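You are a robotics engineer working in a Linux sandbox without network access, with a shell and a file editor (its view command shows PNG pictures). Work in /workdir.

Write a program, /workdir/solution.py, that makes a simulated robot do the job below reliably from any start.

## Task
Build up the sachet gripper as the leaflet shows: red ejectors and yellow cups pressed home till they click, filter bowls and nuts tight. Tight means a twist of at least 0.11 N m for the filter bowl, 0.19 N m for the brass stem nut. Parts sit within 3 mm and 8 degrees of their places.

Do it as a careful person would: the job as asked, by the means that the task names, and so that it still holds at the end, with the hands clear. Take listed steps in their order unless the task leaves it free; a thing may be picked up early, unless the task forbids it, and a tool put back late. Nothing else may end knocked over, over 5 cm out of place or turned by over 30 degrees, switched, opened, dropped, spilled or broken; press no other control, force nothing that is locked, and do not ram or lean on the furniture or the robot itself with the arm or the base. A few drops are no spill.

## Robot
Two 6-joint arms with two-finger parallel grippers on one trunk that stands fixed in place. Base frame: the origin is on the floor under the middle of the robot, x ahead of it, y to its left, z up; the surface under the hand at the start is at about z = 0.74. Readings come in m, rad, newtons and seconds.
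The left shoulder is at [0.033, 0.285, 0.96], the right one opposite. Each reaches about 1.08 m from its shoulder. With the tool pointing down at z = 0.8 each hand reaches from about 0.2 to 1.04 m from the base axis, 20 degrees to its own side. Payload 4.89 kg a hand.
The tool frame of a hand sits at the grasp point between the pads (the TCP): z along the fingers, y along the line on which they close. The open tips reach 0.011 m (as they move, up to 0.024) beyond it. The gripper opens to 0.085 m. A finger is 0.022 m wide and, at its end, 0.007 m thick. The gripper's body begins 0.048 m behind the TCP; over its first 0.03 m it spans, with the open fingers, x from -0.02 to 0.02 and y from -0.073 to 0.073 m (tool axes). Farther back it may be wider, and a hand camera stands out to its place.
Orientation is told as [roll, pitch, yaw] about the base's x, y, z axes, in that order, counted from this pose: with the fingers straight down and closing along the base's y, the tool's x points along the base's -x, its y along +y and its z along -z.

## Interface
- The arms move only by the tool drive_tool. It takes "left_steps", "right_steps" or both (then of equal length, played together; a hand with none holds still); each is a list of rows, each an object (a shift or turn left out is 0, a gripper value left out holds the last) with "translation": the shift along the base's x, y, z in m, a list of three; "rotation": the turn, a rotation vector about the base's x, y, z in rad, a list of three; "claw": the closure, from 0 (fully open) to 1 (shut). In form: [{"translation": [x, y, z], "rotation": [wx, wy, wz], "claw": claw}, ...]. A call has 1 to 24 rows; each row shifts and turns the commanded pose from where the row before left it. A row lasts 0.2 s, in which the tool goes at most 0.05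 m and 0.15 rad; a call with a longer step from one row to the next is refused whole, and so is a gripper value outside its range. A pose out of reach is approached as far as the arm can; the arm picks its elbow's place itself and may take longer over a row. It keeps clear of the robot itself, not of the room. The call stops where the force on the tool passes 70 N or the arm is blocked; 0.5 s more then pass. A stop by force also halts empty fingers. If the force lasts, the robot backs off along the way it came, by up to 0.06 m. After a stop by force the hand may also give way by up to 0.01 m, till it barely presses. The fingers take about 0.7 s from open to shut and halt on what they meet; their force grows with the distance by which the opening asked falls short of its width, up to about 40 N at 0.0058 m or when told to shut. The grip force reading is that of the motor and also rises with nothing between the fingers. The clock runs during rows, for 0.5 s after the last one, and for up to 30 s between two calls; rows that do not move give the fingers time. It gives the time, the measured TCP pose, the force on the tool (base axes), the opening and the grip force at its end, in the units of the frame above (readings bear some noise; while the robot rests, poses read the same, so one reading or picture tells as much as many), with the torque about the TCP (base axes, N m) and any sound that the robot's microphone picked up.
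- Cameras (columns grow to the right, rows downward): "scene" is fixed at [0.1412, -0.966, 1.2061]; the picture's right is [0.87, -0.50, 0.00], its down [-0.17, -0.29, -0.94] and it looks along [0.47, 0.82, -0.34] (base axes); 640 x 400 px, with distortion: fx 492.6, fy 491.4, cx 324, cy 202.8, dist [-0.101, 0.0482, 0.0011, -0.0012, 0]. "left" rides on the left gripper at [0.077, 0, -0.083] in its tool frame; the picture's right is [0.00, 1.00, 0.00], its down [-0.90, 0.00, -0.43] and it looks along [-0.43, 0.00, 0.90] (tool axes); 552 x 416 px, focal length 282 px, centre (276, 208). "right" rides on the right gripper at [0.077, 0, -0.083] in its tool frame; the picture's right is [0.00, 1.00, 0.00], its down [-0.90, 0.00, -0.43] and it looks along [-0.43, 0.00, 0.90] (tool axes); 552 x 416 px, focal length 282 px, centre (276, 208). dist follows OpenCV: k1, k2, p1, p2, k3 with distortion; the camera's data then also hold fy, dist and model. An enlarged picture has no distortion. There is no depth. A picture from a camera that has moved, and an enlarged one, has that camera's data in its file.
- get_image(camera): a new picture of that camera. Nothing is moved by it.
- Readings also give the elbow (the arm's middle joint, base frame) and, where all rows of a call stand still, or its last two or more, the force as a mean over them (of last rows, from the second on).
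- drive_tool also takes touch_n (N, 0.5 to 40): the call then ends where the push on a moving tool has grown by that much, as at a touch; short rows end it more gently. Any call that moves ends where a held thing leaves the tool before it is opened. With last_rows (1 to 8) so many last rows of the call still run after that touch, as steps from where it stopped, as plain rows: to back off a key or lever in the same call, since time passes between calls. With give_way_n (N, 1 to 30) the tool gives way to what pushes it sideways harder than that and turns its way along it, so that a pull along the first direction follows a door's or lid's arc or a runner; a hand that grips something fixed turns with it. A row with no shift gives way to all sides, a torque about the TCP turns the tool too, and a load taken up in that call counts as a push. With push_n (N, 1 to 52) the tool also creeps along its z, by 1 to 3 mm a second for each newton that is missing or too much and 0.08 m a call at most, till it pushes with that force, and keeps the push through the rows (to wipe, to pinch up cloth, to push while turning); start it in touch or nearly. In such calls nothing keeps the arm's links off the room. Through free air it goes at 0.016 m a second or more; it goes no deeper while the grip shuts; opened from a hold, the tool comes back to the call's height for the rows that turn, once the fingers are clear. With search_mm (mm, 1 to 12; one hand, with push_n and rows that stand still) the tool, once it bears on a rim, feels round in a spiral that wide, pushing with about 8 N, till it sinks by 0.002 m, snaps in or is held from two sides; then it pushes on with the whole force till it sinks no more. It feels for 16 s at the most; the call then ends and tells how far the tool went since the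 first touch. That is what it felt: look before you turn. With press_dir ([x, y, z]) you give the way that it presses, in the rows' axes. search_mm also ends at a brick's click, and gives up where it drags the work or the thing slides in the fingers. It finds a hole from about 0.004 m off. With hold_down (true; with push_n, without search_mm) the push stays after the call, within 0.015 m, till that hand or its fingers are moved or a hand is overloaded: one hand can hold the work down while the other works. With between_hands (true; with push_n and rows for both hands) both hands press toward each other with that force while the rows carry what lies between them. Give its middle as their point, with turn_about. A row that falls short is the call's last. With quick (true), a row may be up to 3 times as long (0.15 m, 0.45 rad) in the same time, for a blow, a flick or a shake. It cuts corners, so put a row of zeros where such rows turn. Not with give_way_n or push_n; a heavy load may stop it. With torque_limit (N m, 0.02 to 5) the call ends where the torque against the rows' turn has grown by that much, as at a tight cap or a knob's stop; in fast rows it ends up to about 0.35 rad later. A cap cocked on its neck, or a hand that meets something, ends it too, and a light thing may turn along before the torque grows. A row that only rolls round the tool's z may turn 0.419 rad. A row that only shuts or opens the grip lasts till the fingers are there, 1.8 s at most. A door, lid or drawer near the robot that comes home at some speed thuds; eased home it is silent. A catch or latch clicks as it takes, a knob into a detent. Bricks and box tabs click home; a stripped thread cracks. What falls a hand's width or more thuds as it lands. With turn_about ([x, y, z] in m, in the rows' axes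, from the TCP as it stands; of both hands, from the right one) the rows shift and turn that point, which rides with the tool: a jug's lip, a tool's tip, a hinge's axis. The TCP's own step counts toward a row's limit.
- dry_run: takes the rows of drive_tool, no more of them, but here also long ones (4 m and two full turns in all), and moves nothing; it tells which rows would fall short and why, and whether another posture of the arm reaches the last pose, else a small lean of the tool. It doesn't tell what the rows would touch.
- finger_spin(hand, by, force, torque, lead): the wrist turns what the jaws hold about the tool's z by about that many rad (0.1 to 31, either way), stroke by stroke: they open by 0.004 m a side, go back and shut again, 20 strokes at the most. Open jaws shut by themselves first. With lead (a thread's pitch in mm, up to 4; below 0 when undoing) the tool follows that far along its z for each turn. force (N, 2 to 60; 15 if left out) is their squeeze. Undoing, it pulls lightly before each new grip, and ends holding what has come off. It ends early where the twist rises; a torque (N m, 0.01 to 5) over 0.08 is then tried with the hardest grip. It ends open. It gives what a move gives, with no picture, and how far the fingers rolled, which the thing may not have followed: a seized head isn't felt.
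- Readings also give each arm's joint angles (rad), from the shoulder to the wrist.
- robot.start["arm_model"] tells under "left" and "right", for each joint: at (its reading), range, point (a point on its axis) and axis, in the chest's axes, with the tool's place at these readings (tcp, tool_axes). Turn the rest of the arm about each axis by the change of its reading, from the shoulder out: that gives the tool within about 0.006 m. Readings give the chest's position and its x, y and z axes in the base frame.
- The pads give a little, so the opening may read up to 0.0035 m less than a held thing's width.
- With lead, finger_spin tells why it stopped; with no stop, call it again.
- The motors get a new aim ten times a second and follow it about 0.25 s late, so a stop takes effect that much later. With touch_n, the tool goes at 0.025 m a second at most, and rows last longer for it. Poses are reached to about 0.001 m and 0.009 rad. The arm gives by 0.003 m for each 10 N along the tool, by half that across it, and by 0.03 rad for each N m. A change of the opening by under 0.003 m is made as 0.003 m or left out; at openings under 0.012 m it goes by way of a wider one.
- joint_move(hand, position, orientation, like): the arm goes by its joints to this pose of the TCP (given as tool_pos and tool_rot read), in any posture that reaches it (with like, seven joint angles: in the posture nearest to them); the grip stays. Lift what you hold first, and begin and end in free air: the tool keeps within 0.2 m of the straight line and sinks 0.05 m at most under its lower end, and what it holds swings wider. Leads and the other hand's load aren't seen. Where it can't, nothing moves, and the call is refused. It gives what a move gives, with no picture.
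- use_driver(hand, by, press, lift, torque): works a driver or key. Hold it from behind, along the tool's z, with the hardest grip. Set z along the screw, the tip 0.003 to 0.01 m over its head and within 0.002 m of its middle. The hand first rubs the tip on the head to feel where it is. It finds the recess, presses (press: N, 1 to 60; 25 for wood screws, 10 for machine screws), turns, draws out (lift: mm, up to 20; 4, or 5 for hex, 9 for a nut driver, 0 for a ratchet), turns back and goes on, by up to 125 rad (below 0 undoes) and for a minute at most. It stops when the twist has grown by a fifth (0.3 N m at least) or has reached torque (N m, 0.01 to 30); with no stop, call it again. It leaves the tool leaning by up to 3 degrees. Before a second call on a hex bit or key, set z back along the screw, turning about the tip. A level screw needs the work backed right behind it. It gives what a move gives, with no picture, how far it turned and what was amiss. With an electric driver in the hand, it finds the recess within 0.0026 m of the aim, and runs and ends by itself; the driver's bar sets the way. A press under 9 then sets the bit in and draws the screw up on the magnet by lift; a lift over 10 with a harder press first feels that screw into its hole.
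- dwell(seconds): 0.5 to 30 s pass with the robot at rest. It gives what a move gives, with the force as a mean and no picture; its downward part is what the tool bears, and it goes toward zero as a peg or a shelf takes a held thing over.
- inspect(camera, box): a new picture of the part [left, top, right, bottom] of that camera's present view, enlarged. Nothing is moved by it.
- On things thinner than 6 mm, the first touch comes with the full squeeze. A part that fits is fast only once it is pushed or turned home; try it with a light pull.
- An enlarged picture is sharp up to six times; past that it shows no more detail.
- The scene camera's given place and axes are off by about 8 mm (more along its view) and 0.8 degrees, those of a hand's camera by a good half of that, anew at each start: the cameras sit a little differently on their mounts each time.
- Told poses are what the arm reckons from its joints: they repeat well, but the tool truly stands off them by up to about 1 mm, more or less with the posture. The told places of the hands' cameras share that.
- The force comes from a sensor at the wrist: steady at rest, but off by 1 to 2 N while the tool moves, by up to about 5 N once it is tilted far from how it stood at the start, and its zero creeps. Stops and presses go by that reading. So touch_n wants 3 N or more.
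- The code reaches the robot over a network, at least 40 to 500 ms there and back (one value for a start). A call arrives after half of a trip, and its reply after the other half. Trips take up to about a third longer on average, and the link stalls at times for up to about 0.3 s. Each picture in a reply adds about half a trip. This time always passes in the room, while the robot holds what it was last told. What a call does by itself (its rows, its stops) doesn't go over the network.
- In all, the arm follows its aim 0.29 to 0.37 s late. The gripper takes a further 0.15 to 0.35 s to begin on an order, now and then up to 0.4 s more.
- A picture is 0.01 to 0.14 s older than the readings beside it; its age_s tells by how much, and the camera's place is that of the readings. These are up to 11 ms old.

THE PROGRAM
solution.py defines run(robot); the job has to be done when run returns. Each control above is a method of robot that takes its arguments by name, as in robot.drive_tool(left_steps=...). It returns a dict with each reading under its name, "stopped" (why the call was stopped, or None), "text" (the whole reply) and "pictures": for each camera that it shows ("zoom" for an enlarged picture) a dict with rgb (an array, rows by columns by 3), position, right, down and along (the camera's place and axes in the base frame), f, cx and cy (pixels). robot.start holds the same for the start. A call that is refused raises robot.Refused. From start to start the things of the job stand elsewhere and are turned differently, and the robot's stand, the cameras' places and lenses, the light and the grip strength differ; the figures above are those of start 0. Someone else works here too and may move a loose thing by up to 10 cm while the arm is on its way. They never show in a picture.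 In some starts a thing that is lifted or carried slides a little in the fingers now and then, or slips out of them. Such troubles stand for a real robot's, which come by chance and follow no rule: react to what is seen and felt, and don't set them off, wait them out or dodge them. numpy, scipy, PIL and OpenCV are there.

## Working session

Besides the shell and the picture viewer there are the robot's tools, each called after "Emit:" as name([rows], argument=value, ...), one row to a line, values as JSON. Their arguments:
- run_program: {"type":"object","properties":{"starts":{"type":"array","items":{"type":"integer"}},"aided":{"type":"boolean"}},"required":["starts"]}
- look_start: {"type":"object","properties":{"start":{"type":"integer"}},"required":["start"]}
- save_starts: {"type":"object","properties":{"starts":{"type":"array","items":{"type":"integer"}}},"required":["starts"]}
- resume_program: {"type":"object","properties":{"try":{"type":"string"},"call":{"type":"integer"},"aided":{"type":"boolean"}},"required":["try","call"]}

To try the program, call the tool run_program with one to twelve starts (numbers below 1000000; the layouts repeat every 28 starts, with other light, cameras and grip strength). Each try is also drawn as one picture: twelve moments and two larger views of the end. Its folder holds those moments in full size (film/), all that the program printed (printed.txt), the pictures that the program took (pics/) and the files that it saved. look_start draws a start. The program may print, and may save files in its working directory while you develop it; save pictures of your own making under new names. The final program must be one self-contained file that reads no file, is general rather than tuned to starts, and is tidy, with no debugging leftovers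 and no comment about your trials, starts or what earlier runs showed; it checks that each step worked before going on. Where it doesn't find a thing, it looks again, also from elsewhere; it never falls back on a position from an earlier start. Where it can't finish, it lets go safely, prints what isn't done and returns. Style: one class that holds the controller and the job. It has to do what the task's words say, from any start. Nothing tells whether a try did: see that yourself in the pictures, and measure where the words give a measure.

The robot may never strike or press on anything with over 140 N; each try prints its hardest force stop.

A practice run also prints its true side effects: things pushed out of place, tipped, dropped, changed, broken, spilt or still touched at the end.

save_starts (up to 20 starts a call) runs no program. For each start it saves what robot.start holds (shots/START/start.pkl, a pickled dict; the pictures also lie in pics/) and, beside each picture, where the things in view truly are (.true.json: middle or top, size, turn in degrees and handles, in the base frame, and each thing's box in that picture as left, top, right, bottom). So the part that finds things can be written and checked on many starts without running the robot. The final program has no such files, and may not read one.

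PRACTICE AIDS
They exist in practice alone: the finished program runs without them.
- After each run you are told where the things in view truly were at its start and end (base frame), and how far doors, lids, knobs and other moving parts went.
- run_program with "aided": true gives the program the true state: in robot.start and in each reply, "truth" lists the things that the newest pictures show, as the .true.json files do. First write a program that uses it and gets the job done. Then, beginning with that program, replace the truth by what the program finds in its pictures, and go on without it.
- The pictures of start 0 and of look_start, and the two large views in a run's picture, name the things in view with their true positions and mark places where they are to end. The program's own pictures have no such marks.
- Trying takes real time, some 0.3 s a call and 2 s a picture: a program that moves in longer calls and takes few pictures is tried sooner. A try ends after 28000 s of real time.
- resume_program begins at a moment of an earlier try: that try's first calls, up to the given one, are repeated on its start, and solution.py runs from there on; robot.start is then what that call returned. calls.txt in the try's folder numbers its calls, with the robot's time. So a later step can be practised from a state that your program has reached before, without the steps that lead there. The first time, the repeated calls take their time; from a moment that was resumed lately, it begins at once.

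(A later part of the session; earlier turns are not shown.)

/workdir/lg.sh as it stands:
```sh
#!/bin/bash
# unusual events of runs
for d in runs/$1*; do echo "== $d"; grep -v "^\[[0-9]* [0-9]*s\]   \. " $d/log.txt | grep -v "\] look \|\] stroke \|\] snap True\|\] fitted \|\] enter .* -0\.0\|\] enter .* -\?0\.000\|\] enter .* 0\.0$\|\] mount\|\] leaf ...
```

Emit:
run_program(starts=[168,169,170,171,172,173,174,175], aided=true)

```text
start 168: the program ran to its end; ended at 2287 s after 1030 calls; force stops 0; side effects: none; picture: runs/018_start168/film.png
truly, at the start (base frame, m): filter element middle [0.716, 0.156, 0.758], turned -35.0 degrees; spacer sleeve middle [0.477, 0.112, 0.751], turned -51.0 degrees; filter element middle [0.723, 0.043, 0.758], turned 69.0 degrees; spacer sleeve middle [0.529, 0.108, 0.751], turned -44.0 degrees; filter element middle [0.746, 0.083, 0.758], turned 13.0 degrees; spacer sleeve middle [0.812, -0.148, 0.751], turned -143.0 degrees; backing plate middle [0.58, -0.355, 0.756], turned -100.0 degrees; ejector cartridge middle [0.691, 0.222, 0.758], turned 68.0 degrees; filter bowl middle [0.765, -0.031, 0.765], turned -16.0 degrees; brass stem nut middle [0.728, -0.272, 0.747], turned 123.0 degrees; bellows cup middle [0.685, -0.551, 0.755], turned 22.0 degrees; ejector cartridge middle [0.529, -0.208, 0.758], turned -106.0 degrees; filter bowl middle [0.465, -0.112, 0.765], turned 67.0 degrees; brass stem nut middle [0.475, -0.202, 0.747], turned 19.0 degrees; bellows cup middle [0.846, -0.501, 0.755], turned 0.0 degrees; ejector cartridge middle [0.574, 0.056, 0.758], turned -159.0 degrees
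truly, at the end (base frame, m): spacer sleeve middle [0.609, -0.142, 0.805], turned -56.0 degrees; filter element middle [0.67, -0.236, 0.813], turned -169.0 degrees; spacer sleeve middle [0.586, -0.065, 0.806], turned -35.0 degrees; spacer sleeve middle [0.586, -0.236, 0.806], turned -143.0 degrees; backing plate middle [0.586, -0.151, 0.821], turned -90.0 degrees; ejector cartridge middle [0.628, -0.065, 0.797], turned 33.0 degrees; filter bowl middle [0.67, -0.065, 0.82], turned -26.0 degrees; brass stem nut middle [0.586, -0.15, 0.832], turned 98.0 degrees; bellows cup middle [0.586, -0.235, 0.856], turned 17.0 degrees; ejector cartridge middle [0.628, -0.235, 0.797], turned -121.0 degrees; filter bowl middle [0.67, -0.15, 0.82], turned 62.0 degrees; brass stem nut middle [0.586, -0.065, 0.832], turned -3.0 degrees; bellows cup middle [0.586, -0.065, 0.856], turned 10.0 degrees; ejector cartridge middle [0.628, -0.15, 0.797], turned 72.0 degrees; filter bowl middle [0.67, -0.235, 0.82], turned -100.0 degrees; brass stem nut middle [0.586, -0.235, 0.832], turned -37.0 degrees
FAIL spacer sleeve rounds
done 19

start 169: the program ran to its end; ended at 2214 s after 982 calls; force stops 0; side effects: none; picture: runs/018_start169/film.png
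truly, at the start (base frame, m): filter element middle [0.695, 0.238, 0.758], turned 68.0 degrees; spacer sleeve middle [0.292, 0.045, 0.751], turned -30.0 degrees; filter element middle [0.723, -0.07, 0.758], turned -7.0 degrees; spacer sleeve middle [0.422, -0.075, 0.751], turned -166.0 degrees; filter element middle [0.66, 0.314, 0.758], turned 133.0 degrees; spacer sleeve middle [0.549, 0.07, 0.751], turned 14.0 degrees; backing plate middle [0.436, -0.292, 0.756], turned -72.0 degrees; ejector cartridge middle [0.654, 0.101, 0.758], turned -64.0 degrees; filter bowl middle [0.444, 0.083, 0.765], turned -124.0 degrees; brass stem nut middle [0.692, -0.143, 0.747], turned -115.0 degrees; bellows cup middle [0.536, -0.468, 0.755], turned -105.0 degrees; ejector cartridge middle [0.279, 0.188, 0.758], turned 67.0 degrees; filter bowl middle [0.629, 0.153, 0.765], turned 17.0 degrees; brass stem nut middle [0.6, -0.254, 0.747], turned -75.0 degrees; bellows cup middle [0.635, 0.01, 0.755], turned 6.0 degrees; ejector cartridge middle [0.666, -0.098, 0.758], turned -164.0 degrees
truly, at the end (base frame, m): filter element middle [0.57, -0.05, 0.813], turned 63.0 degrees; spacer sleeve middle [0.486, -0.05, 0.806], turned -51.0 degrees; filter element middle [0.57, -0.135, 0.813], turned -40.0 degrees; spacer sleeve middle [0.486, -0.135, 0.806], turned -125.0 degrees; filter element middle [0.57, 0.035, 0.813], turned 125.0 degrees; spacer sleeve middle [0.486, 0.035, 0.806], turned 74.0 degrees; backing plate middle [0.486, -0.05, 0.821], turned -90.0 degrees; ejector cartridge middle [0.528, 0.035, 0.797], turned -114.0 degrees; filter bowl middle [0.57, -0.05, 0.82], turned -118.0 degrees; brass stem nut middle [0.486, 0.035, 0.832], turned -128.0 degrees; bellows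 cup middle [0.486, -0.135, 0.856], turned -113.0 degrees; ejector cartridge middle [0.364, 0.107, 0.748], turned -67.0 degrees; filter bowl middle [0.57, 0.035, 0.82], turned 23.0 degrees; brass stem nut middle [0.486, -0.135, 0.832], turned -88.0 degrees; bellows cup middle [0.486, 0.035, 0.856], turned 139.0 degrees; filter bowl middle [0.57, -0.135, 0.82], turned -52.0 degrees
FAIL ejector rounds
done 19

start 170: the program ran to its end; ended at 1707 s after 756 calls; force stops 0; side effects: none; picture: runs/018_start170/film.png
truly, at the start (base frame, m): filter element middle [0.746, 0.298, 0.758], turned -102.0 degrees; spacer sleeve middle [0.747, 0.186, 0.751], turned -94.0 degrees; filter element middle [0.514, 0.245, 0.758], turned 146.0 degrees; spacer sleeve middle [0.481, 0.031, 0.751], turned -91.0 degrees; filter element middle [0.748, 0.337, 0.758], turned 55.0 degrees; spacer sleeve middle [0.492, -0.181, 0.751], turned -68.0 degrees; backing plate middle [0.626, -0.272, 0.756], turned -73.0 degrees; ejector cartridge middle [0.381, 0.202, 0.758], turned 111.0 degrees; filter bowl middle [0.721, 0.071, 0.765], turned -3.0 degrees; brass stem nut middle [0.774, -0.093, 0.747], turned -17.0 degrees; bellows cup middle [0.783, -0.217, 0.755], turned 91.0 degrees; ejector cartridge middle [0.63, 0.405, 0.758], turned -59.0 degrees; filter bowl middle [0.806, 0.081, 0.765], turned 21.0 degrees; brass stem nut middle [0.715, -0.25, 0.747], turned -109.0 degrees; bellows cup middle [0.393, -0.162, 0.755], turned -170.0 degrees; ejector cartridge middle [0.444, -0.04, 0.758], turned 7.0 degrees
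truly, at the end (base frame, m): filter element middle [0.67, -0.135, 0.813], turned -96.0 degrees; spacer sleeve middle [0.587, 0.035, 0.806], turned -114.0 degrees; filter element middle [0.67, -0.05, 0.813], turned 141.0 degrees; spacer sleeve middle [0.586, -0.05, 0.806], turned -92.0 degrees; filter element middle [0.67, 0.035, 0.813], turned 50.0 degrees; spacer sleeve middle [0.586, -0.135, 0.806], turned -88.0 degrees; backing plate middle [0.586, -0.051, 0.821], turned -90.0 degrees; ejector cartridge middle [0.628, -0.05, 0.797], turned 106.0 degrees; filter bowl middle [0.67, 0.035, 0.82], turned -3.0 degrees; brass stem nut middle [0.586, 0.035, 0.832], turned -36.0 degrees; bellows cup middle [0.586, -0.05, 0.856], turned 87.0 degrees; ejector cartridge middle [0.628, 0.035, 0.797], turned -59.0 degrees; filter bowl middle [0.67, -0.05, 0.82], turned 26.0 degrees; brass stem nut middle [0.678, -0.146, 0.752], turned -18.0 degrees; bellows cup middle [0.586, 0.035, 0.856], turned 8.0 degrees; ejector cartridge middle [0.628, -0.135, 0.797], turned -15.0 degrees
FAIL stem nut rounds
done 19

start 171: the program ran to its end; ended at 1247 s after 616 calls; force stops 0; side effects: none; picture: runs/018_start171/film.png
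truly, at the start (base frame, m): filter element middle [0.628, 0.32, 0.758], turned -40.0 degrees; spacer sleeve middle [0.719, 0.131, 0.751], turned -178.0 degrees; filter element middle [0.338, 0.296, 0.758], turned 0.0 degrees; spacer sleeve middle [0.439, -0.06, 0.751], turned 58.0 degrees; filter element middle [0.718, -0.075, 0.758], turned 61.0 degrees; spacer sleeve middle [0.359, -0.086, 0.751], turned -33.0 degrees; backing plate middle [0.465, -0.329, 0.756], turned -91.0 degrees; ejector cartridge middle [0.683, 0.125, 0.758], turned 18.0 degrees; filter bowl middle [0.303, 0.07, 0.765], turned -137.0 degrees; brass stem nut middle [0.247, -0.145, 0.747], turned -142.0 degrees; bellows cup middle [0.407, -0.144, 0.755], turned 40.0 degrees; ejector cartridge middle [0.607, 0.029, 0.758], turned -142.0 degrees; filter bowl middle [0.636, -0.057, 0.765], turned -86.0 degrees; brass stem nut middle [0.702, -0.385, 0.747], turned -96.0 degrees; bellows cup middle [0.573, -0.352, 0.755], turned 28.0 degrees; ejector cartridge middle [0.341, 0.005, 0.758], turned 6.0 degrees
truly, at the end (base frame, m): filter element middle [0.57, 0.035, 0.813], turned -40.0 degrees; spacer sleeve middle [0.486, 0.035, 0.806], turned -156.0 degrees; filter element middle [0.57, -0.05, 0.813], turned -6.0 degrees; spacer sleeve middle [0.486, -0.05, 0.806], turned 108.0 degrees; filter element middle [0.57, -0.135, 0.813], turned 66.0 degrees; spacer sleeve middle [0.486, -0.135, 0.806], turned -33.0 degrees; backing plate middle [0.486, -0.05, 0.821], turned -90.0 degrees; ejector cartridge middle [0.528, 0.035, 0.797], turned 15.0 degrees; filter bowl middle [0.57, -0.05, 0.82], turned -137.0 degrees; brass stem nut middle [0.247, -0.145, 0.747], turned -142.0 degrees;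 bellows cup middle [0.486, -0.05, 0.856], turned 38.0 degrees; ejector cartridge middle [0.528, -0.05, 0.797], turned -142.0 degrees; filter bowl middle [0.57, -0.135, 0.82], turned -44.0 degrees; brass stem nut middle [0.702, -0.385, 0.747], turned -96.0 degrees; bellows cup middle [0.486, -0.135, 0.856], turned 32.0 degrees; ejector cartridge middle [0.528, -0.135, 0.797], turned 1.0 degrees
FAIL stem nut rounds
done 19

start 172: the program ran to its end; ended at 2844 s after 1312 calls; force stops 0; side effects: vg cup0 on the floor; picture: runs/018_start172/film.png
truly, at the start (base frame, m): filter element middle [0.788, -0.135, 0.758], turned -97.0 degrees; spacer sleeve middle [0.744, 0.139, 0.751], turned 1.0 degrees; filter element middle [0.46, -0.022, 0.758], turned -67.0 degrees; spacer sleeve middle [0.442, 0.203, 0.751], turned 1.0 degrees; filter element middle [0.377, -0.013, 0.758], turned -57.0 degrees; spacer sleeve middle [0.552, 0.322, 0.751], turned 89.0 degrees; backing plate middle [0.556, -0.35, 0.756], turned -90.0 degrees; ejector cartridge middle [0.525, -0.009, 0.758], turned 67.0 degrees; filter bowl middle [0.711, -0.026, 0.765], turned -60.0 degrees; brass stem nut middle [0.492, -0.354, 0.747], turned -104.0 degrees; bellows cup middle [0.452, -0.149, 0.755], turned 86.0 degrees; ejector cartridge middle [0.539, -0.13, 0.758], turned 37.0 degrees; filter bowl middle [0.479, -0.074, 0.765], turned 81.0 degrees; brass stem nut middle [0.664, -0.29, 0.747], turned -27.0 degrees; bellows cup middle [0.737, -0.361, 0.755], turned -56.0 degrees; ejector cartridge middle [0.696, 0.361, 0.758], turned -126.0 degrees
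truly, at the end (base frame, m): filter element middle [0.67, -0.185, 0.813], turned 168.0 degrees; spacer sleeve middle [0.586, -0.1, 0.806], turned 22.0 degrees; filter element middle [0.67, -0.016, 0.813], turned -73.0 degrees; spacer sleeve middle [0.585, -0.185, 0.806], turned 9.0 degrees; filter element middle [0.67, -0.1, 0.813], turned -57.0 degrees; spacer sleeve middle [0.586, -0.015, 0.806], turned 68.0 degrees; backing plate middle [0.586, -0.1, 0.821], turned -90.0 degrees; ejector cartridge middle [0.628, -0.1, 0.797], turned 69.0 degrees; filter bowl middle [0.67, -0.1, 0.82], turned -101.0 degrees; brass stem nut middle [0.586, -0.185, 0.832], turned -124.0 degrees; filter bowl middle [0.67, -0.185, 0.82], turned 81.0 degrees; bellows cup middle [0.586, -0.1, 0.856], turned -59.0 degrees; ejector cartridge middle [0.628, -0.015, 0.797], turned 74.0 degrees; filter bowl middle [0.67, -0.015, 0.82], turned 173.0 degrees; brass stem nut middle [0.586, -0.015, 0.832], turned 75.0 degrees; bellows cup middle [0.586, -0.185, 0.856], turned 46.0 degrees
FAIL stem nut rounds
FAIL cup no further cup was found
done 19

start 173: the program ran to its end; ended at 1923 s after 890 calls; force stops 0; side effects: none; picture: runs/018_start173/film.png
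truly, at the start (base frame, m): filter element middle [0.775, 0.28, 0.758], turned -54.0 degrees; spacer sleeve middle [0.824, 0.137, 0.751], turned -36.0 degrees; filter element middle [0.763, -0.056, 0.758], turned -110.0 degrees; spacer sleeve middle [0.54, 0.096, 0.751], turned 19.0 degrees; filter element middle [0.552, -0.144, 0.758], turned -23.0 degrees; spacer sleeve middle [0.875, -0.043, 0.751], turned -60.0 degrees; backing plate middle [0.644, -0.322, 0.756], turned -60.0 degrees; ejector cartridge middle [0.491, 0.06, 0.758], turned 42.0 degrees; filter bowl middle [0.574, -0.101, 0.765], turned -172.0 degrees; brass stem nut middle [0.416, -0.235, 0.747], turned 105.0 degrees; bellows cup middle [0.47, -0.149, 0.755], turned -65.0 degrees; ejector cartridge middle [0.572, 0.162, 0.758], turned 134.0 degrees; filter bowl middle [0.549, 0.214, 0.765], turned -55.0 degrees; brass stem nut middle [0.845, -0.263, 0.747], turned 51.0 degrees; bellows cup middle [0.502, -0.069, 0.755], turned -60.0 degrees; ejector cartridge middle [0.772, -0.015, 0.758], turned 121.0 degrees
truly, at the end (base frame, m): filter element middle [0.72, 0.035, 0.813], turned -57.0 degrees; filter element middle [0.72, -0.05, 0.813], turned -110.0 degrees; filter element middle [0.72, -0.135, 0.813], turned -29.0 degrees; spacer sleeve middle [0.636, -0.135, 0.806], turned -107.0 degrees; backing plate middle [0.636, -0.051, 0.821], turned -90.0 degrees; ejector cartridge middle [0.678, -0.05, 0.797], turned 21.0 degrees; filter bowl middle [0.72, -0.135, 0.82], turned -167.0 degrees; brass stem nut middle [0.636, 0.035, 0.832], turned 22.0 degrees; bellows cup middle [0.636, -0.05, 0.856], turned -62.0 degrees; ejector cartridge middle [0.678, 0.035, 0.797], turned 150.0 degrees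; filter bowl middle [0.72, -0.05, 0.82], turned -92.0 degrees; brass stem nut middle [0.636, -0.05, 0.832], turned 46.0 degrees; bellows cup middle [0.636, 0.035, 0.856], turned -60.0 degrees; ejector cartridge middle [0.678, -0.135, 0.797], turned 121.0 degrees; filter bowl middle [0.72, 0.035, 0.82], turned 139.0 degrees; brass stem nut middle [0.636, -0.135, 0.832], turned 178.0 degrees
done 19

start 174: the program ran to its end; ended at 3637 s after 1745 calls; force stops 0; side effects: none; picture: runs/018_start174/film.png
truly, at the start (base frame, m): filter element middle [0.438, 0.061, 0.758], turned 116.0 degrees; spacer sleeve middle [0.508, -0.029, 0.751], turned -60.0 degrees; filter element middle [0.713, -0.153, 0.758], turned -60.0 degrees; spacer sleeve middle [0.577, -0.073, 0.751], turned -69.0 degrees; filter element middle [0.381, -0.017, 0.758], turned 140.0 degrees; spacer sleeve middle [0.751, -0.175, 0.751], turned -123.0 degrees; backing plate middle [0.484, -0.419, 0.756], turned -105.0 degrees; ejector cartridge middle [0.525, 0.159, 0.758], turned -11.0 degrees; filter bowl middle [0.47, -0.204, 0.765], turned 4.0 degrees; brass stem nut middle [0.443, -0.154, 0.747], turned -16.0 degrees; bellows cup middle [0.692, -0.2, 0.755], turned -65.0 degrees; ejector cartridge middle [0.672, -0.025, 0.758], turned 71.0 degrees; filter bowl middle [0.513, 0.226, 0.765], turned -106.0 degrees; brass stem nut middle [0.751, -0.339, 0.747], turned -7.0 degrees; bellows cup middle [0.592, -0.611, 0.755], turned 4.0 degrees; ejector cartridge middle [0.498, -0.278, 0.758], turned 68.0 degrees
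truly, at the end (base frame, m): filter element middle [0.782, -0.26, 0.746], turned 90.0 degrees; spacer sleeve middle [0.536, -0.2, 0.806], turned -125.0 degrees; spacer sleeve middle [0.536, -0.285, 0.806], turned -120.0 degrees; backing plate middle [0.536, -0.2, 0.821], turned -90.0 degrees; filter bowl middle [0.62, -0.285, 0.82], turned 136.0 degrees; brass stem nut middle [0.536, -0.115, 0.832], turned -38.0 degrees; bellows cup middle [0.536, -0.115, 0.856], turned -71.0 degrees; filter bowl middle [0.62, -0.2, 0.82], turned -50.0 degrees; filter bowl middle [0.62, -0.115, 0.82], turned 51.0 degrees; bellows cup middle [0.536, -0.2, 0.856], turned -127.0 degrees; tie rod nut middle [0.503, -0.69, 0.751], turned -90.0 degrees; tie rod nut middle [0.503, -0.75, 0.751], turned -90.0 degrees; tie rod nut middle [0.568, -0.69, 0.751], turned -90.0 degrees; tie rod nut middle [0.568, -0.75, 0.751], turned -90.0 degrees; plate rest middle [0.539, -0.424, 0.746], turned -130.0 degrees; split seal middle [0.648, -0.7, 0.747], turned -90.0 degrees
FAIL filter element no further filter element was found
done 19

start 175: the program ran to its end; ended at 2058 s after 920 calls; force stops 0; side effects: none; picture: runs/018_start175/film.png
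truly, at the start (base frame, m): filter element middle [0.625, -0.112, 0.758], turned -114.0 degrees; spacer sleeve middle [0.66, 0.142, 0.751], turned 30.0 degrees; filter element middle [0.503, -0.028, 0.758], turned -148.0 degrees; spacer sleeve middle [0.562, -0.007, 0.751], turned -48.0 degrees; filter element middle [0.694, 0.061, 0.758], turned -164.0 degrees; spacer sleeve middle [0.63, 0.002, 0.751], turned -134.0 degrees; backing plate middle [0.437, -0.411, 0.756], turned -67.0 degrees; ejector cartridge middle [0.412, -0.101, 0.758], turned -158.0 degrees; filter bowl middle [0.724, 0.106, 0.765], turned -64.0 degrees; brass stem nut middle [0.713, -0.193, 0.747], turned -35.0 degrees; bellows cup middle [0.62, -0.344, 0.755], turned -40.0 degrees; ejector cartridge middle [0.637, -0.249, 0.758], turned -173.0 degrees; filter bowl middle [0.611, -0.072, 0.765], turned -78.0 degrees; brass stem nut middle [0.5, -0.273, 0.747], turned -98.0 degrees; bellows cup middle [0.668, -0.403, 0.755], turned -173.0 degrees; ejector cartridge middle [0.706, -0.115, 0.758], turned -24.0 degrees
truly, at the end (base frame, m): filter element middle [0.57, -0.235, 0.813], turned -79.0 degrees; spacer sleeve middle [0.486, -0.065, 0.806], turned 30.0 degrees; filter element middle [0.57, -0.065, 0.813], turned -169.0 degrees; filter element middle [0.57, -0.15, 0.813], turned 150.0 degrees; backing plate middle [0.486, -0.15, 0.821], turned -90.0 degrees; ejector cartridge middle [0.528, -0.065, 0.797], turned -172.0 degrees; filter bowl middle [0.57, -0.065, 0.82], turned -64.0 degrees; brass stem nut middle [0.486, -0.065, 0.832], turned -49.0 degrees; bellows cup middle [0.486, -0.065, 0.856], turned -35.0 degrees; filter bowl middle [0.57, -0.235, 0.82], turned -93.0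 degrees; brass stem nut middle [0.486, -0.15, 0.832], turned -115.0 degrees; bellows cup middle [0.486, -0.15, 0.856], turned -170.0 degrees; filter bowl middle [0.57, -0.15, 0.82], turned 27.0 degrees; brass stem nut middle [0.486, -0.235, 0.832], turned -130.0 degrees; bellows cup middle [0.486, -0.235, 0.856], turned 7.0 degrees; tie rod nut middle [0.453, -0.64, 0.751], turned -90.0 degrees
done 19
```

```bash
cd /workdir; for d in runs/018*; do echo $d $(grep -c DROP $d/log.txt) $(grep "FAIL" $d/log.txt | cut -c1-200); done; grep -h "\] twist" runs/018*/log.txt | awk '{printf "%s:%s ", $5,$6} END {print ""}'; ./lg.sh 018_start171 200 | tail -42
```

```text
runs/018_start168 9 [730 1592s] FAIL rounds spacer sleeve: [ 0.609 -0.142 0.805]/90 [ 0.586 -0.065 0.806]/0 [ 0.586 -0.235 0.806]/0
runs/018_start169 11 [266 548s] FAIL rounds ejector: [0.528 0.035 0.797]/0 [0.364 0.107 0.748]/90 [ 0.528 -0.135 0.797]/0
runs/018_start170 7 [671 1553s] FAIL rounds stem nut: [0.586 0.035 0.832]/0 [ 0.678 -0.146 0.752]/90
runs/018_start171 3 [537 1086s] FAIL rounds stem nut: [ 0.247 -0.145 0.747]/0 [ 0.702 -0.385 0.747]/0
runs/018_start172 9 [1013 2208s] FAIL rounds stem nut: [ 0.586 -0.185 0.832]/0 [ 0.609 -0.164 0.807]/90 [1300 2840s] FAIL no further cup was found cup: [ 0.586 -0.1 0.856]/0 [ 0.586 -0.185 0.856]/0
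runs/018_start173 8
runs/018_start174 10 [1132 2268s] FAIL no further filter element was found filter element: [ 0.782 -0.26 0.746]/90 [ 0.62 -0.2 0.813]/0 [ 0.62 -0.115 0.813]/0
runs/018_start175 7
bowl:0.37 bowl:0.6 bowl:0.24 nut:0.22 nut:0.39 nut:0.36 nut:0.24 nut:0.25 nut:0.29 bowl:0.51 bowl:0.19 bowl:0.43 nut:0.17 nut:0.21 nut:0.17 nut:0.14 nut:0.17 nut:0.09 nut:0.15 nut:0.05 nut:0.24 nut:0.33 nut:0.27 nut:0.23 nut:0.18 nut:0.17 nut:0.14 nut:0.17 nut:0.11 nut:0.08 nut:0.04 nut:0.23 nut:0.36 bowl:0.44 bowl:0.61 bowl:0.53 nut:0.25 nut:0.27 nut:0.3 bowl:0.52 bowl:0.49 bowl:0.17 bowl:0.51 bowl:0.21 bowl:0.37 nut:0.29 nut:0.24 nut:0.15 nut:0.2 nut:0.15 nut:0.1 nut:0.16 nut:0.12 nut:0.04 nut:0.29 bowl:0.54 bowl:0.17 bowl:0.44 nut:0.22 nut:0.23 nut:0.21 nut:0.21 nut:0.23 nut:0.22 nut:0.27 nut:0.19 nut:0.15 nut:0.29 nut:0.22 nut:0.26 bowl:0.43 bowl:0.41 bowl:0.21 nut:0.25 nut:0.22 nut:0.19 nut:0.22 nut:0.21 nut:0.19 nut:0.18 nut:0.16 nut:0.22 nut:0.35 nut:0.31 nut:0.22 nut:0.3 bowl:0.42 bowl:0.56 bowl:0.13 bowl:0.17 bowl:0.46 nut:0.33 nut:0.17 nut:0.21 nut:0.25 nut:0.18 nut:0.2 nut:0.13 nut:0.11 nut:0.03 nut:0.19 nut:0.26 nut:0.24 nut:0.4 
[228 420s] twist filter bowl 0.52
[258 491s] twist filter bowl 0.49
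[263 497s] grasp right {kind=filter bowl foot=[ 0.6024 -0.0963  0.7545] doubt=False sure=1.0} {cost=11.2521 yaw=2.8206 pitch=-0.4 lean=0.0 gap=0.068}
[270 513s] rest {kind=filter bowl foot=[ 0.6424 -0.0831  0.7545] doubt=False sure=0.0} 2.7489 0.0
[282 538s] locate filter bowl 2.1175 0.9085 -1.1038
[282 538s] examined {kind=filter bowl foot=[ 0.6525 -0.0867  0.7545] doubt=False sure=1.0} [0.386  0.9225 0.    ]
[284 542s] grasp right {kind=filter bowl foot=[ 0.6525 -0.0867  0.7545] doubt=False sure=1.0} {cost=4.1603 yaw=-1.9671 pitch=-0.58 lean=0.99 gap=0.047}
[291 558s] rest {kind=filter bowl foot=[ 0.6761 -0.06    0.7401] doubt=False sure=0.0} -1.5708 0.99
[326 650s] twist filter bowl 0.17
[340 672s] enter spacer sleeve 0.0373
[357 708s] enter spacer sleeve 0.0578
[364 719s] grasp right {kind=spacer sleeve foot=[ 0.4395 -0.0608  0.74  ] doubt=False sure=1.0} {cost=3.4008 yaw=-0.0 pitch=-0.2 lean=-0.2 gap=0.038}
[370 732s] rest {kind=spacer sleeve foot=[ 0.388 -0.06   0.74 ] doubt=False sure=0.0} 0.0 -0.2
[388 768s] locate spacer sleeve 2.058 0.9122 -0.9904
[394 778s] locate spacer sleeve 2.2776 0.9294 -0.9796
[394 778s] examined {kind=spacer sleeve foot=[ 0.3244 -0.0346  0.74  ] doubt=False sure=1.0} [0. 0. 1.]
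[432 848s] DROP carry 5/6 at [ 0.4862 -0.0505  0.9134] stem nut: [ 0.247 -0.145  0.747]/0 [ 0.702 -0.385  0.747]/0
[432 848s] dropped 
[437 856s] guesses 94 {kind=stem nut foot=[ 0.5235 -0.1073  0.801 ] doubt=True sure=0.7475}
[443 868s] locate stem nut 1.1301 0.7508 -0.9957
[443 868s] examined {kind=stem nut foot=[ 0.5242 -0.1078  0.795 ] doubt=False sure=1.0} [0. 0. 1.]
[457 901s] locate stem nut 1.1243 0.7407 -0.9966
[457 901s] examined {kind=stem nut foot=[ 0.5243 -0.108   0.795 ] doubt=False sure=1.0} [0. 0. 1.]
[471 936s] locate stem nut 1.1203 0.734 -0.9966
[471 936s] examined {kind=stem nut foot=[ 0.5243 -0.1078  0.795 ] doubt=False sure=1.0} [0. 0. 1.]
[473 946s] grasp right {kind=stem nut foot=[ 0.5243 -0.1078  0.795 ] doubt=False sure=1.0} {cost=32.0136 yaw=2.618 pitch=-0.58 lean=-0.58 gap=0.035}
[487 972s] locate stem nut 1.1324 0.738 -0.9975
[487 972s] examined {kind=stem nut foot=[ 0.5245 -0.1079  0.795 ] doubt=False sure=1.0} [0. 0. 1.]
[489 984s] grasp right {kind=stem nut foot=[ 0.5245 -0.1079  0.795 ] doubt=False sure=1.0} {cost=31.9281 yaw=-0.6981 pitch=0.4 lean=0.4 gap=0.035}
[501 1007s] locate stem nut 0.7154 0.5708 -0.857
[501 1007s] examined {kind=stem nut foot=[ 0.5324 -0.105   0.8112] doubt=False sure=1.0} [-0.8161 -0.2851 -0.5027]
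[503 1014s] grasp right {kind=stem nut foot=[ 0.5324 -0.105   0.8112] doubt=False sure=1.0} {cost=34.4157 yaw=0.3361 pitch=-0.2 lean=0.3267 gap=0.044}
[514 1033s] locate stem nut 0.6613 0.4611 -0.9994
[514 1033s] examined {kind=stem nut foot=[ 0.5245 -0.1077  0.795 ] doubt=False sure=1.0} [0. 0. 1.]
[516 1042s] grasp right {kind=stem nut foot=[ 0.5245 -0.1077  0.795 ] doubt=False sure=1.0} {cost=32.6612 yaw=2.2689 pitch=-0.4 lean=-0.4 gap=0.035}
[528 1064s] locate stem nut 0.704 0.5903 -0.7068
[528 1064s] examined {kind=stem nut foot=[ 0.5227 -0.0984  0.8034] doubt=False sure=1.0} [ 0.2014 -0.9795  0.    ]
[532 1077s] grasp left {kind=stem nut foot=[ 0.5227 -0.0984  0.8034] doubt=False sure=1.0} {cost=14.9579 yaw=-2.9388 pitch=0.0 lean=0.0 gap=0.023}
[537 1086s] FAIL rounds stem nut: [ 0.247 -0.145  0.747]/0 [ 0.702 -0.385  0.747]/0
[579 1179s] grasp right {kind=cup foot=[ 0.6029 -0.1495  0.74  ] doubt=False sure=0.84} {cost=4.3931 yaw=2.9671 pitch=-0.2 lean=-0.2 gap=0.046}
[586 1196s] rest {kind=cup foot=[ 0.628  -0.2279  0.7401] doubt=False sure=0.0} 2.7489 -0.2
[612 1247s] real 1597
```

```bash
cd /workdir; for d in runs/018*; do echo "$d grip $(grep -o 'g=0.02[0-9]*/[2-4][0-9]\.[0-9]' $d/log.txt | sed 's/.*\///' | sort -n | awk '{a[NR]=$1} END {print a[int(NR/2)]}') :" $(grep "\] twist stem\|\] fitted.*nut" $d/log.txt | awk '{ if ($3=="twist") printf "%s ", $6; else printf "| "}'); done; n=$(grep -n "twist stem nut 0.17" runs/018_start169/log.txt | head -1 | cut -d: -f1); sed -n "$((n-10)),$((n+30))p" runs/018_start169/log.txt | cut -c1-230
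```

```text
runs/018_start168 grip 40.8 : 0.22 0.39 | 0.36 | 0.24 0.25 0.29 |
runs/018_start169 grip 29.8 : 0.17 0.21 0.17 0.14 0.17 0.09 0.15 0.05 0.24 0.33 | 0.27 0.23 0.18 0.17 0.14 0.17 0.11 0.08 0.04 0.23 0.36 |
runs/018_start170 grip 37.9 : 0.25 0.27 | 0.3 |
runs/018_start171 grip 43.7 :
runs/018_start172 grip 35.9 : 0.29 | 0.24 0.15 0.2 0.15 0.1 0.16 0.12 0.04 0.29 |
runs/018_start173 grip 37.8 : 0.22 0.23 0.21 0.21 0.23 0.22 0.27 | 0.19 0.15 0.29 | 0.22 0.26 |
runs/018_start174 grip 27.8 : 0.25 0.22 0.19 0.22 0.21 0.19 0.18 0.16 0.22 0.35 | 0.31 | 0.22 0.3 |
runs/018_start175 grip 29.8 : 0.33 | 0.17 0.21 0.25 0.18 0.2 0.13 0.11 0.03 0.19 0.26 | 0.24 0.4 |
[691 1581s]   . r n=14 {'torque_limit': 0.08} p=[0.486, -0.135, 0.8538] r=[-0.002, 0.005, -2.531] F=[3.0, 2.2, -0.4] Mz=0.03 g=0.0249/8.3 
[691 1585s] stroke 34.22 37.7
[692 1585s]   . r n=15  p=[0.4856, -0.1352, 0.8545] r=[0.002, -0.003, -3.101] F=[-0.4, 0.3, -1.1] Mz=0.01 g=0.0343/0.0 
[693 1590s]   . r n=2  p=[0.4855, -0.1352, 0.8546] r=[-0.004, 0.004, -3.114] F=[-0.1, 0.0, -0.4] Mz=0.0 g=0.0253/8.7 
[694 1591s]   . r n=14 {'torque_limit': 0.08} p=[0.4856, -0.1349, 0.854] r=[-0.001, 0.0, -0.618] F=[-0.8, 0.2, -0.7] Mz=-0.08 g=0.0249/7.7 stopped in row 10 (right hand): the torque grew by the amount asked; the commanded pose is 
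[694 1595s] stroke 38.01 37.7
[695 1595s]   . r n=6  p=[0.4857, -0.1349, 0.8541] r=[0.002, -0.002, 1.098] F=[0.2, -0.1, -0.8] Mz=0.02 g=0.0343/0.0 
[696 1598s]   . r n=2  p=[0.4858, -0.1352, 0.8531] r=[0.0, 0.0, 1.079] F=[0.5, -0.2, -0.5] Mz=0.01 g=0.0255/29.1 
[697 1599s]   . r n=24 {'torque_limit': 0.31} p=[0.4859, -0.1352, 0.8531] r=[0.0, 0.0, 0.848] F=[0.7, 0.2, -1.2] Mz=-0.15 g=0.0255/29.8 stopped in row 5 (right hand): the torque grew by the amount asked; the commanded pose is now 
[698 1602s]   . r n=3  p=[0.4859, -0.1351, 0.8531] r=[0.0, 0.0, 0.824] F=[-0.2, -0.5, -0.5] Mz=0.19 g=0.0255/29.7 
[698 1603s] twist stem nut 0.17
[699 1603s]   . r n=3  p=[0.486, -0.1351, 0.853] r=[0.002, -0.002, 0.793] F=[0.0, 0.6, -0.5] Mz=0.23 g=0.026/29.7 
[699 1604s] twist stem nut 0.21
[700 1604s]   . r n=3  p=[0.486, -0.1351, 0.853] r=[0.002, -0.001, 0.752] F=[0.8, -0.4, -0.4] Mz=0.19 g=0.026/30.0 
[700 1606s] twist stem nut 0.17
[701 1606s]   . r n=3  p=[0.486, -0.1351, 0.853] r=[0.001, -0.002, 0.721] F=[0.4, -0.9, -0.1] Mz=0.16 g=0.026/29.5 
[701 1607s] twist stem nut 0.14
[702 1607s]   . r n=3  p=[0.486, -0.1351, 0.853] r=[0.003, -0.001, 0.684] F=[0.3, 0.1, -0.2] Mz=0.19 g=0.026/29.9 
[702 1609s] twist stem nut 0.17
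[703 1609s]   . r n=3  p=[0.4861, -0.1351, 0.853] r=[0.004, -0.002, 0.647] F=[0.4, -0.6, -0.4] Mz=0.11 g=0.026/30.1 
[703 1610s] twist stem nut 0.09
[704 1610s]   . r n=3  p=[0.4861, -0.1351, 0.853] r=[0.004, -0.002, 0.614] F=[-0.3, 0.6, -1.2] Mz=0.17 g=0.026/29.6 
[704 1612s] twist stem nut 0.15
[705 1612s]   . r n=3  p=[0.4861, -0.1351, 0.8529] r=[0.004, -0.002, 0.577] F=[0.7, -0.9, -0.3] Mz=0.07 g=0.0255/29.1 
[705 1613s] twist stem nut 0.05
[706 1613s]   . r n=8  p=[0.4862, -0.1351, 0.8529] r=[0.002, -0.002, -3.11] F=[-0.1, 0.3, -0.6] Mz=0.01 g=0.0348/0.1 
[707 1616s]   . r n=2  p=[0.4851, -0.1351, 0.8542] r=[0.002, -0.002, -3.113] F=[-0.6, 0.3, -0.6] Mz=-0.01 g=0.026/13.8 
[708 1618s]   . r n=14 {'torque_limit': 0.08} p=[0.4852, -0.1351, 0.8543] r=[0.003, 0.0, 3.074] F=[0.3, -0.1, -0.5] Mz=-0.15 g=0.0255/14.2 stopped in row 2 (right hand): the torque grew by the amount asked; the commanded pose is n
[708 1619s] stroke 38.35 37.7
[709 1619s]   . r n=2  p=[0.4851, -0.1351, 0.8543] r=[0.002, 0.0, -3.087] F=[0.3, 0.7, -1.0] Mz=0.02 g=0.0341/0.1 
[710 1620s]   . r n=2  p=[0.4851, -0.1352, 0.8532] r=[0.002, 0.0, -3.107] F=[0.1, 0.1, -0.7] Mz=-0.01 g=0.026/29.5 
[711 1622s]   . r n=24 {'torque_limit': 0.31} p=[0.4851, -0.1351, 0.8532] r=[0.002, 0.0, 2.873] F=[0.0, -0.1, -0.4] Mz=-0.18 g=0.0249/30.2 stopped in row 7 (right hand): the torque grew by the amount asked; the commanded pose is n
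[712 1625s]   . r n=3  p=[0.4851, -0.1351, 0.8532] r=[0.002, 0.0, 2.853] F=[0.3, -0.1, -1.0] Mz=0.26 g=0.0249/30.1 
[712 1626s] twist stem nut 0.24
[713 1626s]   . r n=3  p=[0.4851, -0.1351, 0.8532] r=[0.0, 0.0, 2.817] F=[0.6, 1.0, -0.6] Mz=0.35 g=0.0253/30.1 
[713 1628s] twist stem nut 0.33
[714 1628s]   . r n=1  p=[0.4851, -0.1351, 0.8532] r=[0.0, 0.0, 2.807] F=[0.7, 0.9, -0.5] Mz=0.02 g=0.0352/0.1 
[715 1629s]   . r n=2  p=[0.4849, -0.1353, 0.9153] r=[0.0, 0.0, 2.807] F=[0.6, 0.0, -1.6] Mz=-0.01 g=0.0352/0.0 
[716 1630s] fitted v155 {kind=stem nut foot=[ 0.4861 -0.1353  0.825 ] quality=0.6 shown=1 cover=0.6788 spill=0.0} [ 0.0005 -0.0004  0.    ]
[717 1630s]   . r n=4  p=[0.6497, -0.2324, 0.9245] r=[0.004, 0.0, 2.792] F=[0.4, -0.1, -0.7] Mz=0.01 g=0.0851/0.0 
[718 1633s] grasp right {kind=stem nut foot=[ 0.649  -0.2324  0.74  ] doubt=False sure=1.0} {cost=0.0001 yaw=2.7925 pitch=0.0 lean=None gap=0.044}
```

```bash
cd /workdir; ./lg.sh 018_start169 210 | awk -F'[][ ]' '$2<=267' | tail -42
```

```text
[68 102s] DROP lift 2/5 at [0.6542 0.1018 0.9308] ejector: [0.653 0.101 0.758]/0 [0.279 0.188 0.758]/0 [ 0.666 -0.098  0.758]/0
[68 102s] dropped 
[72 109s] guesses 23 {kind=ejector foot=[0.6528 0.102  0.74  ] doubt=True sure=1.0} {kind=ejector foot=[0.6571 0.1021 0.73  ] doubt=True sure=0.5862}
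[78 123s] locate ejector 2.2944 0.8129 -1.185
[78 123s] examined {kind=ejector foot=[0.6533 0.102  0.74  ] doubt=False sure=1.0} [0. 0. 1.]
[123 215s] DROP carry 4/8 at [ 0.498  -0.0196  0.9303] ejector: [0.528 0.035 0.797]/0 [0.361 0.004 0.748]/90 [ 0.528 -0.135  0.797]/0
[123 215s] dropped 
[127 226s] guesses 35 {kind=ejector foot=[0.3561 0.004  0.74  ] doubt=True sure=0.6229} {kind=ejector foot=[0.3545 0.0054 0.73  ] doubt=True sure=0.5842}
[133 239s] locate ejector 3.8041 0.9364 -1.069
[133 239s] examined {kind=ejector foot=[0.3795 0.0043 0.748 ] doubt=False sure=1.0} [-0.9988  0.049   0.    ]
[135 245s] grasp left {kind=ejector foot=[0.3795 0.0043 0.748 ] doubt=False sure=1.0} {cost=9.0206 yaw=-1.6198 pitch=0.0 lean=0.0 gap=0.054}
[141 259s] rest {kind=ejector foot=[0.3806 0.1149 0.748 ] doubt=False sure=0.0} -1.1781 0.0
[153 286s] locate ejector 3.4926 0.9129 -1.1002
[153 286s] examined {kind=ejector foot=[0.3795 0.1187 0.748 ] doubt=False sure=1.0} [-0.9233 -0.384   0.    ]
[155 292s] grasp left {kind=ejector foot=[0.3795 0.1187 0.748 ] doubt=False sure=1.0} {cost=8.0001 yaw=0.3941 pitch=0.0 lean=0.0 gap=0.034}
[161 306s] rest {kind=ejector foot=[0.3806 0.115  0.748 ] doubt=False sure=0.0} 0.3927 0.0
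[173 333s] locate ejector 3.4837 0.904 -1.0973
[173 333s] examined {kind=ejector foot=[0.3804 0.1161 0.748 ] doubt=False sure=1.0} [-0.923  -0.3848  0.    ]
[175 337s] grasp left {kind=ejector foot=[0.3804 0.1161 0.748 ] doubt=False sure=1.0} {cost=8.0002 yaw=-2.7467 pitch=0.0 lean=0.0 gap=0.034}
[181 352s] rest {kind=ejector foot=[0.3806 0.1149 0.7481] doubt=False sure=0.0} -2.7489 0.0
[193 377s] locate ejector 3.5354 0.9168 -1.0853
[193 377s] examined {kind=ejector foot=[0.3812 0.1157 0.748 ] doubt=False sure=1.0} [-0.9224 -0.3863  0.    ]
[195 383s] grasp left {kind=ejector foot=[0.3812 0.1157 0.748 ] doubt=False sure=1.0} {cost=8.0002 yaw=0.3967 pitch=0.0 lean=0.0 gap=0.034}
[201 397s] rest {kind=ejector foot=[0.3807 0.1148 0.7481] doubt=False sure=0.0} 0.3927 0.0
[213 423s] locate ejector 3.4918 0.905 -1.1163
[213 423s] examined {kind=ejector foot=[0.3805 0.1158 0.748 ] doubt=False sure=1.0} [-0.9247 -0.3807  0.    ]
[215 428s] grasp left {kind=ejector foot=[0.3805 0.1158 0.748 ] doubt=False sure=1.0} {cost=8.0 yaw=-2.7511 pitch=0.0 lean=0.0 gap=0.034}
[221 442s] rest {kind=ejector foot=[0.3806 0.115  0.748 ] doubt=False sure=0.0} -2.7489 0.0
[233 468s] locate ejector 3.4969 0.9087 -1.0683
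[233 468s] examined {kind=ejector foot=[0.3813 0.1158 0.748 ] doubt=False sure=1.0} [-0.9236 -0.3833  0.    ]
[235 473s] grasp left {kind=ejector foot=[0.3813 0.1158 0.748 ] doubt=False sure=1.0} {cost=8.0008 yaw=0.3934 pitch=0.0 lean=0.0 gap=0.034}
[241 488s] rest {kind=ejector foot=[0.3806 0.115  0.748 ] doubt=False sure=0.0} 0.3927 0.0
[253 514s] locate ejector 3.5327 0.9228 -1.0989
[253 514s] examined {kind=ejector foot=[0.3804 0.1151 0.748 ] doubt=False sure=1.0} [-0.9246 -0.381   0.    ]
[255 519s] grasp left {kind=ejector foot=[0.3804 0.1151 0.748 ] doubt=False sure=1.0} {cost=8.0005 yaw=-2.7507 pitch=0.0 lean=0.0 gap=0.034}
[261 533s] rest {kind=ejector foot=[0.3807 0.1148 0.7481] doubt=False sure=0.0} -2.7489 0.0
[266 548s] FAIL rounds ejector: [0.528 0.035 0.797]/0 [0.364 0.107 0.748]/90 [ 0.528 -0.135  0.797]/0
```

```bash
cd /workdir; ./lg.sh 018_start174 180 | awk -F'[][ ]' '$2<=1133' | grep -v "guesses [0-9]*$" | cut -c1-180 | head -60; grep "leaflet" runs/018_start174/log.txt
```

```text
[72 105s] enter ejector 0.0025
[89 136s] DROP lift 3/5 at [0.5242 0.1594 0.9298] ejector: [0.555 0.148 0.748]/90 [ 0.578 -0.2    0.797]/1 [ 0.498 -0.278  0.758]/0
[89 136s] dropped 
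[93 142s] guesses 26 {kind=ejector foot=[0.5567 0.1414 0.74  ] doubt=True sure=0.718} {kind=ejector foot=[0.5624 0.1413 0.73  ] doubt=True sure=0.6871}
[99 154s] locate ejector 3.8794 0.9075 -1.0476
[99 154s] examined {kind=ejector foot=[0.5399 0.1583 0.748 ] doubt=False sure=1.0} [ 0.7984 -0.6021  0.    ]
[101 164s] grasp left {kind=ejector foot=[ 0.4976 -0.277   0.74  ] doubt=False sure=1.0} {cost=4.1113 yaw=-0.0 pitch=-0.2 lean=-0.2 gap=0.034}
[107 178s] rest {kind=ejector foot=[ 0.412 -0.276  0.74 ] doubt=False sure=0.0} -0.0 -0.2
[131 224s] grasp left {kind=ejector foot=[0.5399 0.1583 0.748 ] doubt=False sure=1.0} {cost=10.0989 yaw=-0.6462 pitch=0.0 lean=0.0 gap=0.034}
[137 238s] rest {kind=ejector foot=[0.5912 0.2167 0.7481] doubt=False sure=0.0} -0.7854 0.0
[149 263s] locate ejector 4.0034 0.9261 -1.0835
[149 263s] examined {kind=ejector foot=[0.5914 0.2166 0.748 ] doubt=False sure=1.0} [ 0.7008 -0.7134  0.    ]
[151 267s] grasp left {kind=ejector foot=[0.5914 0.2166 0.748 ] doubt=False sure=1.0} {cost=4.4306 yaw=2.3472 pitch=-0.58 lean=0.99 gap=0.034}
[158 283s] rest {kind=ejector foot=[0.652 0.18  0.74 ] doubt=False sure=0.0} 1.9635 0.99
[178 327s] enter ejector 0.0024
[192 349s] locate filter element 1.3473 0.7287 -0.9995
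[192 349s] examined {kind=filter element foot=[ 0.3813 -0.0167  0.74  ] doubt=False sure=1.0} [0. 0. 1.]
[202 366s] DROP carry 2/6 at [ 0.589  -0.0853  0.9266] filter element: [ 0.569 -0.059  0.746]/90 [ 0.713 -0.153  0.758]/0 [ 0.381 -0.017  0.758]/0
[202 366s] dropped 
[206 376s] guesses 50 {kind=filter element foot=[ 0.5759 -0.0561  0.74  ] doubt=True sure=0.6155} {kind=filter element foot=[ 0.558  -0.0628  0.74  ] doubt=True sure=0.525} {kind=f
[212 384s] locate filter element 3.0482 0.9113 -0.9335
[212 384s] examined {kind=filter element foot=[ 0.5516 -0.0653  0.746 ] doubt=False sure=1.0} [0.9371 0.3492 0.    ]
[238 434s] enter filter element 0.0091
[245 445s] grasp left {kind=filter element foot=[ 0.5516 -0.0653  0.746 ] doubt=False sure=1.0} {cost=11.408 yaw=-1.2141 pitch=0.0 lean=0.0 gap=0.045}
[251 459s] rest {kind=filter element foot=[ 0.669  -0.0286  0.7462] doubt=False sure=0.0} -0.3927 0.0
[263 486s] locate filter element 3.0421 0.9355 -0.9987
[263 486s] examined {kind=filter element foot=[ 0.6715 -0.0291  0.7474] doubt=False sure=1.0} [0.3704 0.9289 0.    ]
[265 490s] grasp left {kind=filter element foot=[ 0.6715 -0.0291  0.7474] doubt=False sure=1.0} {cost=4.9106 yaw=-1.9503 pitch=-0.58 lean=0.99 gap=0.03}
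[272 505s] rest {kind=filter element foot=[0.724 0.012 0.74 ] doubt=False sure=0.0} 0.7854 0.99
[292 555s] DROP carry 4/7 at [ 0.6193 -0.2852  0.9276] filter element: [ 0.782 -0.26   0.746]/90 [ 0.62  -0.2    0.813]/0 [ 0.62  -0.115  0.813]/0
[292 555s] dropped 
[296 562s] guesses 69 {kind=filter element foot=[ 0.5232 -0.1338  0.783 ] doubt=True sure=0.7922} {kind=filter element foot=[ 0.5572 -0.0984  0.783 ] doubt=True sure=0.4305} {kind=
[302 573s] locate filter element 0.9434 0.4768 -0.5584
[308 584s] locate filter element 0.2934 0.2194 -0.7986
[314 595s] locate filter element 0.0509 0.3855 -0.2399
[316 598s] guesses 79 {kind=filter element foot=[ 0.6211 -0.3036  0.783 ] doubt=True sure=0.9948} {kind=filter element foot=[ 0.2248 -0.2316  0.728 ] doubt=True sure=0.536} {kind=f
[322 608s] locate filter element 1.1672 0.734 -0.6925
[328 620s] locate filter element 1.4418 0.8587 -0.0507
[334 631s] locate filter element 1.562 0.8798 0.4421
[336 636s] guesses 89 {kind=filter element foot=[ 0.6296 -0.3037  0.783 ] doubt=True sure=0.2031}
[338 640s] guesses 90 {kind=filter element foot=[0.5964 0.1392 0.728 ] doubt=True sure=0.23}
[345 657s] locate filter element 0.0 0.0 -1.0
[349 665s] guesses 95 {kind=filter element foot=[0.2751 0.4047 0.728 ] doubt=True sure=0.6939} {kind=filter element foot=[ 0.8199 -0.0961  0.728 ] doubt=True sure=0.4952}
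[355 676s] locate filter element 0.2034 0.6264 -0.944
[361 689s] locate filter element 3.9932 0.9848 0.856
[365 700s] guesses 102 {kind=filter element foot=[ 1.0041 -0.0423  0.728 ] doubt=True sure=0.5758} {kind=filter element foot=[ 0.6019 -0.3049  0.783 ] doubt=True sure=0.2818}
[371 712s] locate filter element 3.5414 0.9851 0.7246
[377 724s] locate filter element 0.959 0.5605 -0.54
[379 730s] guesses 109 {kind=filter element foot=[ 1.045  -0.6217  0.728 ] doubt=True sure=0.5009} {kind=filter element foot=[ 0.6252 -0.2611  0.783 ] doubt=True sure=0.3654}
[385 744s] locate filter element 3.0047 1.0 1.0
[391 756s] locate filter element 0.9242 0.5614 -0.3494
[393 762s] guesses 116 {kind=filter element foot=[ 0.6335 -0.2755  0.783 ] doubt=True sure=0.907}
[399 774s] locate filter element 0.5693 0.5391 -0.6715
[401 778s] guesses 120 {kind=filter element foot=[ 0.7818 -0.259   0.728 ] doubt=True sure=0.9903} {kind=filter element foot=[ 0.6327 -0.2581  0.783 ] doubt=True sure=0.8833} {kind
[408 789s] locate filter element 4.0863 0.9997 0.8943
[414 800s] locate filter element 0.292 0.3787 -0.6185
[416 804s] guesses 127 {kind=filter element foot=[ 0.6005 -0.2526  0.783 ] doubt=True sure=0.8212} {kind=filter element foot=[ 0.447 -0.111  0.728] doubt=True sure=0.7412} {kind=fi
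[423 817s] locate filter element 0.614 0.4741 -0.7297
[429 828s] locate filter element 0.6776 0.3194 -0.2728
[435 840s] locate filter element 0.5875 0.5805 -0.7888
[59 70s] leaflet [ 0.7965 -0.505   0.8145 -0.055 ]
```

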